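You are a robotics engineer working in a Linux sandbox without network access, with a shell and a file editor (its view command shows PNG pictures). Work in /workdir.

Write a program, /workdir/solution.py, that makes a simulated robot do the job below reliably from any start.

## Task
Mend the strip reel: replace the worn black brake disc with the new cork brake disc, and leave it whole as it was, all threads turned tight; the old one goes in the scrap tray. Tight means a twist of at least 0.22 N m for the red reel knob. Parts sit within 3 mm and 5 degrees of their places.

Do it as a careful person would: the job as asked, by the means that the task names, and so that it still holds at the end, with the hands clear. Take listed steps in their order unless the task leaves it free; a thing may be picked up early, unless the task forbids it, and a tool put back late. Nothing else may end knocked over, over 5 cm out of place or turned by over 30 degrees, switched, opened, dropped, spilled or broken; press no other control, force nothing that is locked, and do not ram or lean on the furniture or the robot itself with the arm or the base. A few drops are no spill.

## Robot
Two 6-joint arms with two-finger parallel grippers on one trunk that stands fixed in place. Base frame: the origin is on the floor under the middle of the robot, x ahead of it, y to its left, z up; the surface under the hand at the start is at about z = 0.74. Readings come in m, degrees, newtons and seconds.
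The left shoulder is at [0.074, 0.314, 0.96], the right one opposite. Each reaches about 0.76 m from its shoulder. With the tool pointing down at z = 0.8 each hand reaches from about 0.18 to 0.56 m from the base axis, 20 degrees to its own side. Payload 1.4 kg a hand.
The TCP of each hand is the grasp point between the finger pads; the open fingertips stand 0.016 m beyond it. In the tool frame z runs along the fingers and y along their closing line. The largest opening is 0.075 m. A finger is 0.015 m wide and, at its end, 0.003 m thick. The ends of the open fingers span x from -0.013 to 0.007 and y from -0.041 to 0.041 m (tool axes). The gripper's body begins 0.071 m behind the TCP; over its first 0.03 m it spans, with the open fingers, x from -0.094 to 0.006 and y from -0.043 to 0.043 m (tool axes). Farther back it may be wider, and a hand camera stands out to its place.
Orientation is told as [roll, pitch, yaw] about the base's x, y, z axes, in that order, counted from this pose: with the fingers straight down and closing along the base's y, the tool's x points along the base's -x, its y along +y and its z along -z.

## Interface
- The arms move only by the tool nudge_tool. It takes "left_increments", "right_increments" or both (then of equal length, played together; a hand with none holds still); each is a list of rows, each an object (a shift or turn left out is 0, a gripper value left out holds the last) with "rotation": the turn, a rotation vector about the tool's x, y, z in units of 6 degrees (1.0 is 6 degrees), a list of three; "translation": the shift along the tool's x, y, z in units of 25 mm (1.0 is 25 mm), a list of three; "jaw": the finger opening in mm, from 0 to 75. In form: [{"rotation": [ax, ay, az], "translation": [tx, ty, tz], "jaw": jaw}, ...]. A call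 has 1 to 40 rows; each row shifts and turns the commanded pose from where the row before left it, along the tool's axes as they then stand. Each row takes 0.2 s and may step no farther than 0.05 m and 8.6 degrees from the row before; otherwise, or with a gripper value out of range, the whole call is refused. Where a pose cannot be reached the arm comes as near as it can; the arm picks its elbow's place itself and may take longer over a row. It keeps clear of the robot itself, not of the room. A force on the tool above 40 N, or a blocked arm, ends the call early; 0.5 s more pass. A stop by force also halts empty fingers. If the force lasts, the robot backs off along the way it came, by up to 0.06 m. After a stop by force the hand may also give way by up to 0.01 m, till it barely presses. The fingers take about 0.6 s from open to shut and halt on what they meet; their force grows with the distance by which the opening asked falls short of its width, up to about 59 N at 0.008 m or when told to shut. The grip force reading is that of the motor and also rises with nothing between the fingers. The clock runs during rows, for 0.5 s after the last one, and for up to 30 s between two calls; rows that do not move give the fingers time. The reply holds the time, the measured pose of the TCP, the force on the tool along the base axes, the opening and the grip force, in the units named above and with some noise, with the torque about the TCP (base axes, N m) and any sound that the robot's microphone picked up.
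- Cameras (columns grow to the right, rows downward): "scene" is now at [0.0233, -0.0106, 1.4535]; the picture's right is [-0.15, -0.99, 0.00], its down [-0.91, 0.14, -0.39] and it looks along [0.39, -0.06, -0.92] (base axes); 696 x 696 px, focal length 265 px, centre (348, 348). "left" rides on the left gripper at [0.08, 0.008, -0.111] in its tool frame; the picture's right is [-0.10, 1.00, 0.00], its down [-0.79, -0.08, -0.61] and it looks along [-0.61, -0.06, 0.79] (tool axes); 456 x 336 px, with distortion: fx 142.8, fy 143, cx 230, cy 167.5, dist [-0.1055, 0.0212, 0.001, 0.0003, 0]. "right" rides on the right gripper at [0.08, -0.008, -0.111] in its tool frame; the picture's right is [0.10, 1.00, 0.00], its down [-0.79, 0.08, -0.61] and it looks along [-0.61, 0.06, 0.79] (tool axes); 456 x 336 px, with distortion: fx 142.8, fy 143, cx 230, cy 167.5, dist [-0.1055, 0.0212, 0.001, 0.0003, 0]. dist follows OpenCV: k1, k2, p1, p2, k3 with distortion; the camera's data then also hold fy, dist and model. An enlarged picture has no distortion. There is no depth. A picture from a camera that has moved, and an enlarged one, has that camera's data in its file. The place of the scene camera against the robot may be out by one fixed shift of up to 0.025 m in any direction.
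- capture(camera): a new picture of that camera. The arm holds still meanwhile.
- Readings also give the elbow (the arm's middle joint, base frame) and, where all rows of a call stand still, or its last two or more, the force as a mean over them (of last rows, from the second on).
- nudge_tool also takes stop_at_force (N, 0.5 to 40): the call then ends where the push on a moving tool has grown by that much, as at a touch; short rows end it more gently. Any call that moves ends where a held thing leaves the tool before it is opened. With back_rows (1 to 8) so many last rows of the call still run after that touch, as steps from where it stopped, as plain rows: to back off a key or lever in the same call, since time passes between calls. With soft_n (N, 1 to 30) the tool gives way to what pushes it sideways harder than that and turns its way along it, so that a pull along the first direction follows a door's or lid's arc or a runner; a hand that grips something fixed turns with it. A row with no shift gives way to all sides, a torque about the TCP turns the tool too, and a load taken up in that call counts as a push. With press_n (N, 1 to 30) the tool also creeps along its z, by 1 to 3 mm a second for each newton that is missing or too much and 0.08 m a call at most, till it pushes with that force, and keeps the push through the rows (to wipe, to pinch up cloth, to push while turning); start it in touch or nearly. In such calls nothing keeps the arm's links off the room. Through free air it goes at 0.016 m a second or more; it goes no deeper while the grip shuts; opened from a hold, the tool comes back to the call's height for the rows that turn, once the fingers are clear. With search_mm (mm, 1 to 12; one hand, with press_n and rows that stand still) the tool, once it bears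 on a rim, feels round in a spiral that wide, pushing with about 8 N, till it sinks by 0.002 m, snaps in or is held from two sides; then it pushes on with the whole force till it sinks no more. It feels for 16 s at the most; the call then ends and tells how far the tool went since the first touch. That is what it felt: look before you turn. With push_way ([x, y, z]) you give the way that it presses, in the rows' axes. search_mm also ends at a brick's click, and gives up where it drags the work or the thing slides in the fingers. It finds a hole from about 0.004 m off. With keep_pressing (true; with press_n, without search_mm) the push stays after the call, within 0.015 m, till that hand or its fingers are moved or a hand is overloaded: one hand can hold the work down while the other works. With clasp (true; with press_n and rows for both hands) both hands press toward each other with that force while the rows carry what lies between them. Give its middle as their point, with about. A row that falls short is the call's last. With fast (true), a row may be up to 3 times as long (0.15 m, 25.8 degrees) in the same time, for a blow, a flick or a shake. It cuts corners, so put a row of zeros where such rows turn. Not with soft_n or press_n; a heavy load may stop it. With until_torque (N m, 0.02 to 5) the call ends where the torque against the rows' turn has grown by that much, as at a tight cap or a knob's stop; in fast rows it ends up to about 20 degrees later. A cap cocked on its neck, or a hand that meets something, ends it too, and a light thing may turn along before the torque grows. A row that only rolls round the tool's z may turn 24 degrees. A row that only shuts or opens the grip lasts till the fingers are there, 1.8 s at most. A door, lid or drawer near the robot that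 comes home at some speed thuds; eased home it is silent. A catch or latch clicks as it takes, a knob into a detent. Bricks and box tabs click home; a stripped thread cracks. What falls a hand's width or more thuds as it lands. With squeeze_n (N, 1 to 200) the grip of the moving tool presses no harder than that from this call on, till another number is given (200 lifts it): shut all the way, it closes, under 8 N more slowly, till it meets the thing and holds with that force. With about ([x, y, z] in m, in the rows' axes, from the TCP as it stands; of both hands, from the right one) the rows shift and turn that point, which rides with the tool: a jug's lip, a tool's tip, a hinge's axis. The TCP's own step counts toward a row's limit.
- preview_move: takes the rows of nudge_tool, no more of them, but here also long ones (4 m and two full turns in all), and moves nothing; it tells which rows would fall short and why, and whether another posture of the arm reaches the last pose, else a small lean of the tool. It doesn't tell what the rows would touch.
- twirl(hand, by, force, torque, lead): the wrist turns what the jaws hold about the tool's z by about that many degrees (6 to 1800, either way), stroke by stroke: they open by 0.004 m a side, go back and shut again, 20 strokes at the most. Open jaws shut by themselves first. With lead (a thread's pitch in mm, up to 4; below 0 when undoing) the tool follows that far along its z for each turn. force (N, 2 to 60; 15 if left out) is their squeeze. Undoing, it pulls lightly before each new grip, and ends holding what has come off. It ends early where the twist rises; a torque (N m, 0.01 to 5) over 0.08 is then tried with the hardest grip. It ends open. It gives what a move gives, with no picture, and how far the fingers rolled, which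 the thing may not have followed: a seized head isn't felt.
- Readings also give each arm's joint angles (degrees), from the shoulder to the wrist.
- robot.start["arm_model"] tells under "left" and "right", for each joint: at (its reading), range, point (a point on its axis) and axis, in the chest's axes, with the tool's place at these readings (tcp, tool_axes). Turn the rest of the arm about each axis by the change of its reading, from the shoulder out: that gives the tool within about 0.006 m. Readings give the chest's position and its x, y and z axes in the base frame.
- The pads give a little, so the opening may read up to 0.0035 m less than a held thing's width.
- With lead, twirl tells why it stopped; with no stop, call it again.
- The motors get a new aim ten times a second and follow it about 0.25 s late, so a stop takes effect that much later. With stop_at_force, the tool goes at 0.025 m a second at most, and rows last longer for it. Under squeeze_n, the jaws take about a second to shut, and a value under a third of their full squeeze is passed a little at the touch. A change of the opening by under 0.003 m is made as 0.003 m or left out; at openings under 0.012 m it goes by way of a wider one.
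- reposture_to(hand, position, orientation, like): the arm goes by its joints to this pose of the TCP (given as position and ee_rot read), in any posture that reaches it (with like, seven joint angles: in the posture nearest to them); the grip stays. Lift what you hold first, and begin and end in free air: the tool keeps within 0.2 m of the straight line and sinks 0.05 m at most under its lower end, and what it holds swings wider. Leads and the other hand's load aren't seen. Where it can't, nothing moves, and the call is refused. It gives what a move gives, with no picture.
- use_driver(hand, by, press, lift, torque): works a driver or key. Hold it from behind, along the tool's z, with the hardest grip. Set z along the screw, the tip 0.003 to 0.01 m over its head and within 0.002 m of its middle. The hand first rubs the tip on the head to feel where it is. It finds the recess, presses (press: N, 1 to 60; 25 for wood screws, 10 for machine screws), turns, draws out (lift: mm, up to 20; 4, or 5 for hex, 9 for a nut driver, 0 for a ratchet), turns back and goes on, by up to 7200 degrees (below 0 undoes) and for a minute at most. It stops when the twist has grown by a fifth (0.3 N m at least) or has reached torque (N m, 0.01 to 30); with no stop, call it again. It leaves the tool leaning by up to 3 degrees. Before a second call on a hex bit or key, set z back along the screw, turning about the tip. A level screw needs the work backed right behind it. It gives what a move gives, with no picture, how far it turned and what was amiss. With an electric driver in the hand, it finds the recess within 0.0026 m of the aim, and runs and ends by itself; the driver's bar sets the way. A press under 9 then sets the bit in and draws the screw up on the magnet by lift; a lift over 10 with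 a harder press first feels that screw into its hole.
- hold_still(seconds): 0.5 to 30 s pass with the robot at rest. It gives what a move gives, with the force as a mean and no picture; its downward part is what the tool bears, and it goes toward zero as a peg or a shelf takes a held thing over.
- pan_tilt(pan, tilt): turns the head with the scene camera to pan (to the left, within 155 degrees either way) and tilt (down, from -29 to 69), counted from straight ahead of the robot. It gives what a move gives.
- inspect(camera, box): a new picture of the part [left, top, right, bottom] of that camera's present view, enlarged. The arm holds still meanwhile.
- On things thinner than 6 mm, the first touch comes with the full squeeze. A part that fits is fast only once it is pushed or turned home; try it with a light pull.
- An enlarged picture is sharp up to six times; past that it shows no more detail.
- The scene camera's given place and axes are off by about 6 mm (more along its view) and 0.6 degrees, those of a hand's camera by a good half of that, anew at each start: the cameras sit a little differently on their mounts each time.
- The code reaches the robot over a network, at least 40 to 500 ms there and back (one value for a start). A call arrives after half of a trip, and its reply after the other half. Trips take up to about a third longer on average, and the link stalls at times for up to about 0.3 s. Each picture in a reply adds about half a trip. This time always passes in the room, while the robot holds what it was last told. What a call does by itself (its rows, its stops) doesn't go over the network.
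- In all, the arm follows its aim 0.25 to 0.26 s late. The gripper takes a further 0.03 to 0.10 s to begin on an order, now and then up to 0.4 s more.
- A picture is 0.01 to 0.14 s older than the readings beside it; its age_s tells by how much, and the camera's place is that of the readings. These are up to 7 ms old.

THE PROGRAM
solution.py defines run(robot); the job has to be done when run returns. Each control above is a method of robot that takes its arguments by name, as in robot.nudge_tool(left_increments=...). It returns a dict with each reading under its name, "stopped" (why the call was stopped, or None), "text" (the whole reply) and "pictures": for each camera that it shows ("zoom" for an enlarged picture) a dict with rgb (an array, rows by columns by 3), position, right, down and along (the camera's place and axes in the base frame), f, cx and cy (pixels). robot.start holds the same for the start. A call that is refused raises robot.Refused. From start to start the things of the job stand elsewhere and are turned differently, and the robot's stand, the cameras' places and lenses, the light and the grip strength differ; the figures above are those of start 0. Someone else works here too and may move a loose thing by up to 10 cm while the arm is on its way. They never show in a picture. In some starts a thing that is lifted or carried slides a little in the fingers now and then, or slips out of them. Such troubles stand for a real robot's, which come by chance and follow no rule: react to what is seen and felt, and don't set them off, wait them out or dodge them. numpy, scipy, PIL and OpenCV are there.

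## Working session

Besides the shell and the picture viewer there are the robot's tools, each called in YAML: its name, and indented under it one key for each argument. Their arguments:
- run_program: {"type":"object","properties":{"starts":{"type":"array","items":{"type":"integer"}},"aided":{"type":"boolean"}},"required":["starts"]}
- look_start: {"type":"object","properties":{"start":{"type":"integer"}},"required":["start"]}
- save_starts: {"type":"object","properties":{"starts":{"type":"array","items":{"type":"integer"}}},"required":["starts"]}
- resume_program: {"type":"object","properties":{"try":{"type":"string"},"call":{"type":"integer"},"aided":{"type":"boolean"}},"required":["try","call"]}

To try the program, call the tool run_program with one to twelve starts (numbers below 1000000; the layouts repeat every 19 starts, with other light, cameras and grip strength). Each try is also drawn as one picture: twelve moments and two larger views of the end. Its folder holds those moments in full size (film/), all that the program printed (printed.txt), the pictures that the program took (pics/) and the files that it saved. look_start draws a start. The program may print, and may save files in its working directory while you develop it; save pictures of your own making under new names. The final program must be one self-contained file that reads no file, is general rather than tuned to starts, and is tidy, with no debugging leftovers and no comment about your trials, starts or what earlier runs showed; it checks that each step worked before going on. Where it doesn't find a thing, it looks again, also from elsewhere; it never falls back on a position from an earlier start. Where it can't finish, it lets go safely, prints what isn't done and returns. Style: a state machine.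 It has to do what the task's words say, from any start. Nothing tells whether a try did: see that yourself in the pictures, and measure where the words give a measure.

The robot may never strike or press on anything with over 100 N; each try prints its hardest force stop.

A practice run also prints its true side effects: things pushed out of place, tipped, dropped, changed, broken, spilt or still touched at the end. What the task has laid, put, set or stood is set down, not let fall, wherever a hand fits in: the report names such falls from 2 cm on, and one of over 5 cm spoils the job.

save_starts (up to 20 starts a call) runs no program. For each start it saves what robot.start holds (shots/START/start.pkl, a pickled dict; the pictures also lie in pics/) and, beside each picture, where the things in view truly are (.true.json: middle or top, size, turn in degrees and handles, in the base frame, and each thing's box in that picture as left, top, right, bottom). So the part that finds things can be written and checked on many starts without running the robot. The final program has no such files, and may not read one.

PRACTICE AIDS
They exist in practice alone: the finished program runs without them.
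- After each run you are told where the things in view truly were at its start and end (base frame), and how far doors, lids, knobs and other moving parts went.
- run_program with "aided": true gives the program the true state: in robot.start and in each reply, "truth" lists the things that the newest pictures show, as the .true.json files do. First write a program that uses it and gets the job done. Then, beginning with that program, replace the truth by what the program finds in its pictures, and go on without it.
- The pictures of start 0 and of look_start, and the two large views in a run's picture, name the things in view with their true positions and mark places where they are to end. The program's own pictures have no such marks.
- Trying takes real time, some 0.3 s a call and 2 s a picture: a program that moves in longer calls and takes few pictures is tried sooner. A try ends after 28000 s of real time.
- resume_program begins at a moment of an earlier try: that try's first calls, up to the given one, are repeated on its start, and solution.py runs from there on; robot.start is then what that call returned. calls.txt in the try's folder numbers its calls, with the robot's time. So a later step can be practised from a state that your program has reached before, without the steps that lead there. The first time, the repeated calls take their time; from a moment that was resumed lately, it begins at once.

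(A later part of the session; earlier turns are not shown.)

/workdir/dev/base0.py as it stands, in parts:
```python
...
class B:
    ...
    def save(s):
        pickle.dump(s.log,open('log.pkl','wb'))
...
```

run_program:
  starts: [163,164,165,166,167,168,169,170,171,172,173,174]
  aided: false

```text
start 163: the program ran to its end; ended at 860 s after 429 calls; force stops 0; side effects: none; picture: runs/067_start163/film.png
truly, at the start (base frame, m): new cork brake disc middle [0.419, 0.047, 0.745], turned -13.0 degrees; brass coil reel middle [0.477, 0.18, 0.799], turned -90.0 degrees; black star keeper middle [0.477, 0.18, 0.806], turned -90.0 degrees; yellow brake spring middle [0.477, 0.18, 0.828], turned -90.0 degrees; red reel knob middle [0.477, 0.18, 0.848], turned -90.0 degrees; scrap tray top [0.381, -0.142, 0.744], turned 31.0 degrees; scrap tray middle [0.381, -0.142, 0.752], turned 31.0 degrees
truly, at the end (base frame, m): new cork brake disc middle [0.478, 0.18, 0.781], turned 26.0 degrees; brass coil reel middle [0.478, 0.18, 0.799], turned -83.0 degrees; black star keeper middle [0.478, 0.18, 0.806], turned -90.0 degrees; yellow brake spring middle [0.477, 0.179, 0.828], turned -90.0 degrees; red reel knob middle [0.477, 0.18, 0.848], turned 88.0 degrees; worn black brake disc middle [0.382, -0.132, 0.749], turned -144.0 degrees; scrap tray top [0.381, -0.142, 0.744], turned 31.0 degrees; white plug middle [0.301, -0.492, 0.747], turned 1.0 degrees; yellow plug middle [0.385, -0.492, 0.747], turned 1.0 degrees
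The twist on the knob reads 0.44 N m.
Done: the cork disc is in, the knob is tight and the worn disc lies in the tray.

start 164: the program ran to its end; ended at 809 s after 372 calls; force stops 0; side effects: none; picture: runs/067_start164/film.png
truly, at the start (base frame, m): new cork brake disc middle [0.423, 0.061, 0.745], turned 81.0 degrees; brass coil reel middle [0.377, 0.18, 0.799], turned -90.0 degrees; black star keeper middle [0.377, 0.18, 0.806], turned -90.0 degrees; red reel knob middle [0.377, 0.18, 0.848], turned -90.0 degrees; scrap tray top [0.266, 0.038, 0.744], turned -80.0 degrees; yellow plug middle [0.285, -0.492, 0.747], turned 1.0 degrees; scrap tray middle [0.266, 0.038, 0.752], turned -80.0 degrees; strip reel leaflet middle [0.62, 0.229, 0.873], turned -98.0 degrees
truly, at the end (base frame, m): new cork brake disc middle [0.377, 0.179, 0.781], turned 134.0 degrees; brass coil reel middle [0.377, 0.18, 0.799], turned -90.0 degrees; black star keeper middle [0.377, 0.18, 0.806], turned -90.0 degrees; yellow brake spring middle [0.376, 0.18, 0.828], turned -91.0 degrees; red reel knob middle [0.377, 0.18, 0.848], turned 108.0 degrees; worn black brake disc middle [0.262, 0.045, 0.749], turned -122.0 degrees; scrap tray top [0.266, 0.038, 0.744], turned -80.0 degrees; white plug middle [0.201, -0.492, 0.747], turned 1.0 degrees; yellow plug middle [0.285, -0.492, 0.747], turned 1.0 degrees
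The twist on the knob reads 0.40 N m.
Done: the cork disc is in, the knob is tight and the worn disc lies in the tray.

start 165: the program ran to its end; ended at 1026 s after 511 calls; force stops 0; side effects: none; picture: runs/067_start165/film.png
truly, at the start (base frame, m): new cork brake disc middle [0.269, -0.107, 0.745], turned 46.0 degrees; brass coil reel middle [0.427, 0.08, 0.799], turned -90.0 degrees; black star keeper middle [0.427, 0.08, 0.806], turned -90.0 degrees; yellow brake spring middle [0.427, 0.08, 0.828], turned -90.0 degrees; red reel knob middle [0.427, 0.08, 0.848], turned -90.0 degrees; scrap tray top [0.463, -0.127, 0.744], turned -146.0 degrees; scrap tray middle [0.463, -0.127, 0.752], turned -146.0 degrees
truly, at the end (base frame, m): new cork brake disc middle [0.428, 0.08, 0.781], turned 74.0 degrees; brass coil reel middle [0.428, 0.079, 0.799], turned -99.0 degrees; black star keeper middle [0.428, 0.081, 0.806], turned -90.0 degrees; yellow brake spring middle [0.427, 0.081, 0.828], turned 63.0 degrees; red reel knob middle [0.427, 0.08, 0.848], turned 94.0 degrees; worn black brake disc middle [0.456, -0.128, 0.749], turned -132.0 degrees; scrap tray top [0.463, -0.127, 0.744], turned -146.0 degrees; white plug middle [0.251, -0.592, 0.747], turned 0.0 degrees; yellow plug middle [0.335, -0.592, 0.747], turned 0.0 degrees
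pick_up: the left hand was stopped on its way: stopped in row 12 (left hand): the held thing left the tool; the commanded pose is now the measured one
put_on: the left hand was stopped on its way: stopped in row 7 (left hand): the held thing left the tool; the commanded pose is now the measured one
The twist on the knob reads 0.41 N m.
Done: the cork disc is in, the knob is tight and the worn disc lies in the tray.

start 166: the program ran to its end; ended at 1613 s after 891 calls; force stops 0; side effects: none; picture: runs/067_start166/film.png
truly, at the start (base frame, m): new cork brake disc middle [0.318, -0.2, 0.745], turned -41.0 degrees; brass coil reel middle [0.477, 0.08, 0.799], turned -90.0 degrees; black star keeper middle [0.477, 0.08, 0.806], turned -90.0 degrees; yellow brake spring middle [0.477, 0.08, 0.828], turned -90.0 degrees; red reel knob middle [0.477, 0.08, 0.848], turned -90.0 degrees; scrap tray top [0.448, -0.202, 0.744], turned -110.0 degrees; scrap tray middle [0.448, -0.202, 0.752], turned -110.0 degrees
truly, at the end (base frame, m): new cork brake disc middle [0.478, 0.08, 0.781], turned -56.0 degrees; brass coil reel middle [0.477, 0.08, 0.799], turned -86.0 degrees; black star keeper middle [0.478, 0.08, 0.806], turned -92.0 degrees; yellow brake spring middle [0.477, 0.079, 0.828], turned -83.0 degrees; red reel knob middle [0.477, 0.08, 0.848], turned -61.0 degrees; worn black brake disc middle [0.448, -0.209, 0.749], turned -61.0 degrees; scrap tray top [0.448, -0.202, 0.744], turned -110.0 degrees; white plug middle [0.301, -0.592, 0.747], turned 0.0 degrees; yellow plug middle [0.385, -0.592, 0.747], turned 0.0 degrees; scrap tray middle [0.448, -0.202, 0.752], turned -110.0 degrees
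take_off: the left hand was stopped on its way: stopped in row 8 (left hand): the held thing left the tool; the commanded pose is now the measured one
take_off: the left hand was stopped on its way: stopped in row 8 (left hand): the held thing left the tool; the commanded pose is now the measured one
pick_up: the new cork brake disc lies a little way off
pick_up: the new cork brake disc lies a little way off
The twist on the knob reads 0.41 N m.
Done: the cork disc is in, the knob is tight and the worn disc lies in the tray.

start 167: the program ran to its end; ended at 901 s after 447 calls; force stops 0; side effects: none; picture: runs/067_start167/film.png
truly, at the start (base frame, m): new cork brake disc middle [0.447, 0.088, 0.745], turned -144.0 degrees; brass coil reel middle [0.477, 0.23, 0.799], turned -90.0 degrees; black star keeper middle [0.477, 0.23, 0.806], turned -90.0 degrees; yellow brake spring middle [0.477, 0.23, 0.828], turned -90.0 degrees; red reel knob middle [0.477, 0.23, 0.848], turned -90.0 degrees; scrap tray top [0.382, -0.145, 0.744], turned -96.0 degrees; yellow plug middle [0.385, -0.442, 0.747], turned 1.0 degrees; scrap tray middle [0.382, -0.145, 0.752], turned -96.0 degrees; white plug middle [0.301, -0.442, 0.747], turned 1.0 degrees
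truly, at the end (base frame, m): new cork brake disc middle [0.478, 0.23, 0.781], turned -75.0 degrees; brass coil reel middle [0.477, 0.23, 0.799], turned -89.0 degrees; black star keeper middle [0.477, 0.229, 0.806], turned -90.0 degrees; yellow brake spring middle [0.478, 0.23, 0.828], turned -89.0 degrees; red reel knob middle [0.477, 0.23, 0.848], turned 80.0 degrees; worn black brake disc middle [0.382, -0.148, 0.749], turned -150.0 degrees; scrap tray top [0.382, -0.145, 0.744], turned -96.0 degrees; white plug middle [0.301, -0.442, 0.747], turned 1.0 degrees; yellow plug middle [0.385, -0.442, 0.747], turned 1.0 degrees
pick_up: the brass coil reel lies a little way off
The twist on the knob reads 0.46 N m.
Done: the cork disc is in, the knob is tight and the worn disc lies in the tray.

start 168: the program ran to its end; ended at 1018 s after 468 calls; force stops 0; side effects: none; picture: runs/067_start168/film.png
truly, at the start (base frame, m): new cork brake disc middle [0.319, 0.135, 0.745], turned -147.0 degrees; brass coil reel middle [0.477, 0.18, 0.799], turned -90.0 degrees; black star keeper middle [0.477, 0.18, 0.806], turned -90.0 degrees; red reel knob middle [0.477, 0.18, 0.848], turned -90.0 degrees; scrap tray top [0.498, -0.01, 0.744], turned 33.0 degrees; scrap tray middle [0.498, -0.01, 0.752], turned 33.0 degrees
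truly, at the end (base frame, m): new cork brake disc middle [0.477, 0.18, 0.781], turned -131.0 degrees; brass coil reel middle [0.477, 0.18, 0.799], turned -84.0 degrees; black star keeper middle [0.478, 0.18, 0.806], turned -91.0 degrees; yellow brake spring middle [0.477, 0.181, 0.828], turned -82.0 degrees; red reel knob middle [0.477, 0.18, 0.848], turned 89.0 degrees; worn black brake disc middle [0.5, -0.013, 0.749], turned 147.0 degrees; scrap tray top [0.498, -0.01, 0.744], turned 33.0 degrees; white plug middle [0.301, -0.492, 0.747], turned 0.0 degrees; yellow plug middle [0.385, -0.492, 0.747], turned 0.0 degrees
take_off: the left hand was stopped on its way: stopped in row 7 (left hand): the held thing left the tool; the commanded pose is now the measured one
The twist on the knob reads 0.48 N m.
Done: the cork disc is in, the knob is tight and the worn disc lies in the tray.

start 169: the program ran to its end; ended at 907 s after 445 calls; force stops 0; side effects: none; picture: runs/067_start169/film.png
truly, at the start (base frame, m): new cork brake disc middle [0.198, -0.147, 0.745], turned 6.0 degrees; brass coil reel middle [0.377, 0.08, 0.799], turned -90.0 degrees; black star keeper middle [0.377, 0.08, 0.806], turned -90.0 degrees; yellow brake spring middle [0.377, 0.08, 0.828], turned -90.0 degrees; red reel knob middle [0.377, 0.08, 0.848], turned -90.0 degrees; scrap tray top [0.408, -0.077, 0.744], turned 124.0 degrees; scrap tray middle [0.408, -0.077, 0.752], turned 124.0 degrees; strip reel leaflet middle [0.651, 0.106, 0.873], turned -106.0 degrees
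truly, at the end (base frame, m): new cork brake disc middle [0.377, 0.08, 0.781], turned 15.0 degrees; brass coil reel middle [0.378, 0.08, 0.799], turned -91.0 degrees; black star keeper middle [0.378, 0.08, 0.806], turned -90.0 degrees; yellow brake spring middle [0.377, 0.08, 0.828], turned -90.0 degrees; red reel knob middle [0.377, 0.08, 0.848], turned 91.0 degrees; worn black brake disc middle [0.4, -0.071, 0.749], turned 168.0 degrees; scrap tray top [0.408, -0.077, 0.744], turned 124.0 degrees; white plug middle [0.201, -0.592, 0.747], turned 0.0 degrees; yellow plug middle [0.285, -0.592, 0.747], turned 0.0 degrees
The twist on the knob reads 0.47 N m.
Done: the cork disc is in, the knob is tight and the worn disc lies in the tray.

start 170: the program ran to its end; ended at 929 s after 428 calls; force stops 0; side effects: none; picture: runs/067_start170/film.png
truly, at the start (base frame, m): new cork brake disc middle [0.378, -0.027, 0.745], turned 42.0 degrees; brass coil reel middle [0.427, 0.23, 0.799], turned -90.0 degrees; black star keeper middle [0.427, 0.23, 0.806], turned -90.0 degrees; red reel knob middle [0.427, 0.23, 0.848], turned -90.0 degrees; scrap tray top [0.341, 0.108, 0.744], turned 163.0 degrees; yellow plug middle [0.335, -0.442, 0.747], turned 1.0 degrees; white plug middle [0.251, -0.442, 0.747], turned 1.0 degrees; scrap tray middle [0.341, 0.108, 0.752], turned 163.0 degrees
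truly, at the end (base frame, m): new cork brake disc middle [0.427, 0.23, 0.781], turned 147.0 degrees; brass coil reel middle [0.428, 0.23, 0.799], turned -88.0 degrees; black star keeper middle [0.428, 0.23, 0.806], turned -90.0 degrees; yellow brake spring middle [0.427, 0.23, 0.828], turned -90.0 degrees; red reel knob middle [0.427, 0.23, 0.848], turned 93.0 degrees; worn black brake disc middle [0.341, 0.109, 0.749], turned -111.0 degrees; scrap tray top [0.341, 0.108, 0.744], turned 163.0 degrees; white plug middle [0.251, -0.442, 0.747], turned 1.0 degrees; yellow plug middle [0.335, -0.442, 0.747], turned 1.0 degrees
pick_up: the yellow brake spring lies a little way off
The twist on the knob reads 0.40 N m.
Done: the cork disc is in, the knob is tight and the worn disc lies in the tray.

start 171: the program ran to its end; ended at 974 s after 449 calls; force stops 0; side effects: none; picture: runs/067_start171/film.png
truly, at the start (base frame, m): new cork brake disc middle [0.405, 0.059, 0.745], turned -156.0 degrees; brass coil reel middle [0.477, 0.18, 0.799], turned -90.0 degrees; black star keeper middle [0.477, 0.18, 0.806], turned -90.0 degrees; yellow brake spring middle [0.477, 0.18, 0.828], turned -90.0 degrees; red reel knob middle [0.477, 0.18, 0.848], turned -90.0 degrees; scrap tray top [0.375, -0.121, 0.744], turned -171.0 degrees; scrap tray middle [0.375, -0.121, 0.752], turned -171.0 degrees; strip reel leaflet middle [0.675, 0.248, 0.873], turned -89.0 degrees
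truly, at the end (base frame, m): new cork brake disc middle [0.477, 0.181, 0.781], turned -138.0 degrees; brass coil reel middle [0.478, 0.18, 0.799], turned -84.0 degrees; black star keeper middle [0.477, 0.18, 0.806], turned -90.0 degrees; yellow brake spring middle [0.477, 0.18, 0.828], turned -83.0 degrees; red reel knob middle [0.477, 0.18, 0.848], turned -31.0 degrees; worn black brake disc middle [0.37, -0.125, 0.749], turned -144.0 degrees; scrap tray top [0.375, -0.121, 0.744], turned -171.0 degrees; white plug middle [0.301, -0.492, 0.747], turned 0.0 degrees; yellow plug middle [0.385, -0.492, 0.747], turned 0.0 degrees
pick_up: the worn black brake disc lies a little way off
The twist on the knob reads 0.41 N m.
Done: the cork disc is in, the knob is tight and the worn disc lies in the tray.

start 172: the program ran to its end; ended at 958 s after 419 calls; force stops 0; side effects: none; picture: runs/067_start172/film.png
truly, at the start (base frame, m): new cork brake disc middle [0.473, -0.183, 0.745], turned -26.0 degrees; brass coil reel middle [0.427, 0.13, 0.799], turned -90.0 degrees; black star keeper middle [0.427, 0.13, 0.806], turned -90.0 degrees; yellow brake spring middle [0.427, 0.13, 0.828], turned -90.0 degrees; red reel knob middle [0.427, 0.13, 0.848], turned -90.0 degrees; scrap tray top [0.311, -0.014, 0.744], turned 46.0 degrees; scrap tray middle [0.311, -0.014, 0.752], turned 46.0 degrees
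truly, at the end (base frame, m): new cork brake disc middle [0.427, 0.129, 0.781], turned 40.0 degrees; brass coil reel middle [0.428, 0.129, 0.799], turned -93.0 degrees; black star keeper middle [0.428, 0.13, 0.806], turned -90.0 degrees; yellow brake spring middle [0.427, 0.13, 0.828], turned -94.0 degrees; red reel knob middle [0.427, 0.13, 0.848], turned 87.0 degrees; worn black brake disc middle [0.308, -0.014, 0.749], turned -120.0 degrees; scrap tray top [0.311, -0.014, 0.744], turned 46.0 degrees; white plug middle [0.251, -0.542, 0.747], turned 0.0 degrees; yellow plug middle [0.335, -0.542, 0.747], turned 0.0 degrees
The twist on the knob reads 0.50 N m.
Done: the cork disc is in, the knob is tight and the worn disc lies in the tray.

start 173: the program ran to its end; ended at 879 s after 413 calls; force stops 0; side effects: none; picture: runs/067_start173/film.png
truly, at the start (base frame, m): new cork brake disc middle [0.251, -0.21, 0.745], turned 169.0 degrees; brass coil reel middle [0.377, 0.18, 0.799], turned -90.0 degrees; black star keeper middle [0.377, 0.18, 0.806], turned -90.0 degrees; yellow brake spring middle [0.377, 0.18, 0.828], turned -90.0 degrees; red reel knob middle [0.377, 0.18, 0.848], turned -90.0 degrees; scrap tray top [0.313, 0.005, 0.744], turned -14.0 degrees; scrap tray middle [0.313, 0.005, 0.752], turned -14.0 degrees; strip reel leaflet middle [0.624, 0.152, 0.873], turned -77.0 degrees
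truly, at the end (base frame, m): new cork brake disc middle [0.377, 0.18, 0.781], turned 99.0 degrees; brass coil reel middle [0.377, 0.18, 0.799], turned -89.0 degrees; black star keeper middle [0.377, 0.181, 0.806], turned -90.0 degrees; yellow brake spring middle [0.377, 0.18, 0.828], turned -89.0 degrees; red reel knob middle [0.377, 0.18, 0.848], turned 86.0 degrees; worn black brake disc middle [0.305, 0.01, 0.749], turned -119.0 degrees; scrap tray top [0.313, 0.005, 0.744], turned -14.0 degrees; white plug middle [0.201, -0.492, 0.747], turned 0.0 degrees; yellow plug middle [0.285, -0.492, 0.747], turned 0.0 degrees
The twist on the knob reads 0.54 N m.
Done: the cork disc is in, the knob is tight and the worn disc lies in the tray.

start 174: the program ran to its end; ended at 1098 s after 483 calls; force stops 0; side effects: none; picture: runs/067_start174/film.png
truly, at the start (base frame, m): new cork brake disc middle [0.279, -0.042, 0.745], turned -158.0 degrees; brass coil reel middle [0.377, 0.08, 0.799], turned -90.0 degrees; black star keeper middle [0.377, 0.08, 0.806], turned -90.0 degrees; yellow brake spring middle [0.377, 0.08, 0.828], turned -90.0 degrees; red reel knob middle [0.377, 0.08, 0.848], turned -90.0 degrees; scrap tray top [0.3, -0.283, 0.744], turned -42.0 degrees; scrap tray middle [0.3, -0.283, 0.752], turned -42.0 degrees; strip reel leaflet middle [0.628, 0.046, 0.873], turned -81.0 degrees
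truly, at the end (base frame, m): new cork brake disc middle [0.378, 0.08, 0.781], turned -143.0 degrees; brass coil reel middle [0.378, 0.08, 0.799], turned -103.0 degrees; black star keeper middle [0.378, 0.08, 0.806], turned -90.0 degrees; yellow brake spring middle [0.378, 0.08, 0.828], turned -91.0 degrees; red reel knob middle [0.377, 0.08, 0.848], turned -6.0 degrees; worn black brake disc middle [0.287, -0.278, 0.749], turned 165.0 degrees; scrap tray top [0.3, -0.283, 0.744], turned -42.0 degrees; white plug middle [0.201, -0.592, 0.747], turned 0.0 degrees; yellow plug middle [0.285, -0.592, 0.747], turned 0.0 degrees; scrap tray middle [0.3, -0.283, 0.752], turned -42.0 degrees
pick_up: the left hand was stopped on its way: stopped in row 10 (left hand): the held thing left the tool; the commanded pose is now the measured one
The twist on the knob reads 0.41 N m.
Done: the cork disc is in, the knob is tight and the worn disc lies in the tray.
```

View /workdir/runs/067_start165/film.png

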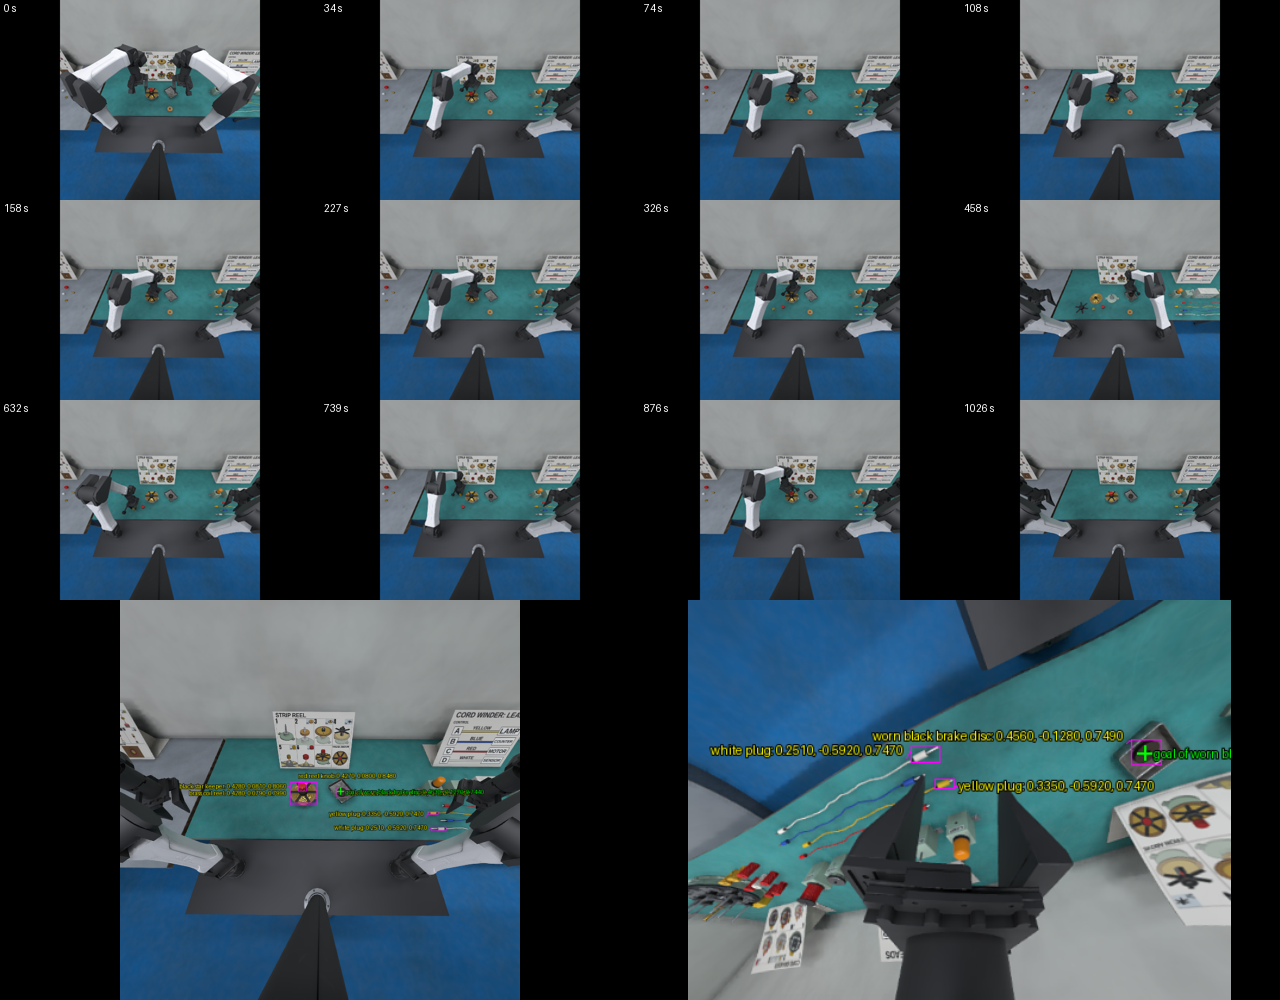

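```bash
cd /workdir; cmp solution.py runs/067_start174/solution.py && echo same; cp solution.py dev/old/solution_067.py; grep -c "left the tool" runs/067_start*/printed.txt | grep -v ":0"; grep -h "twist" runs/067_start*/printed.txt | sort | sed -n '1p;$p'; ls runs/067_start165/film; python3 - <<'E'
from PIL import Image
import glob
ims=[Image.open(f).convert('RGB').crop((120,660,520,900)) for f in sorted(glob.glob('/workdir/runs/067_start*/film.png'))]
W=Image.new('RGB',(1600,720))
for i,m in enumerate(ims): W.paste(m,(400*(i%4),240*(i//4)))
W.save('/workdir/v/ends.png')
E
```

```text
same
runs/067_start165/printed.txt:2
runs/067_start166/printed.txt:2
runs/067_start168/printed.txt:1
runs/067_start174/printed.txt:1
The twist on the knob reads 0.40 N m.
The twist on the knob reads 0.54 N m.
00_0s.png
01_34s.png
02_74s.png
03_108s.png
04_158s.png
05_227s.png
06_326s.png
07_458s.png
08_632s.png
09_739s.png
10_876s.png
11_1026s.png
```

View /workdir/v/ends.png

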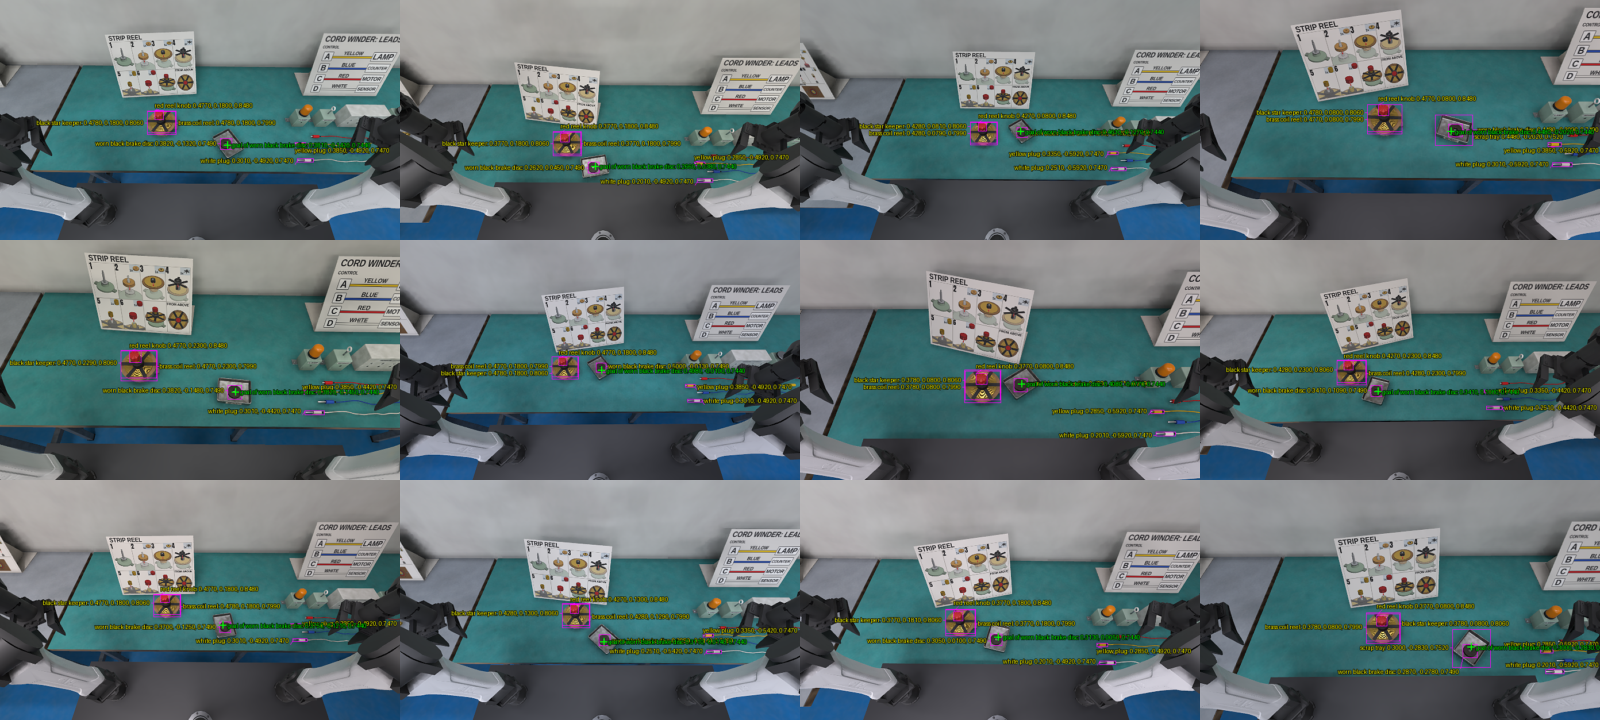

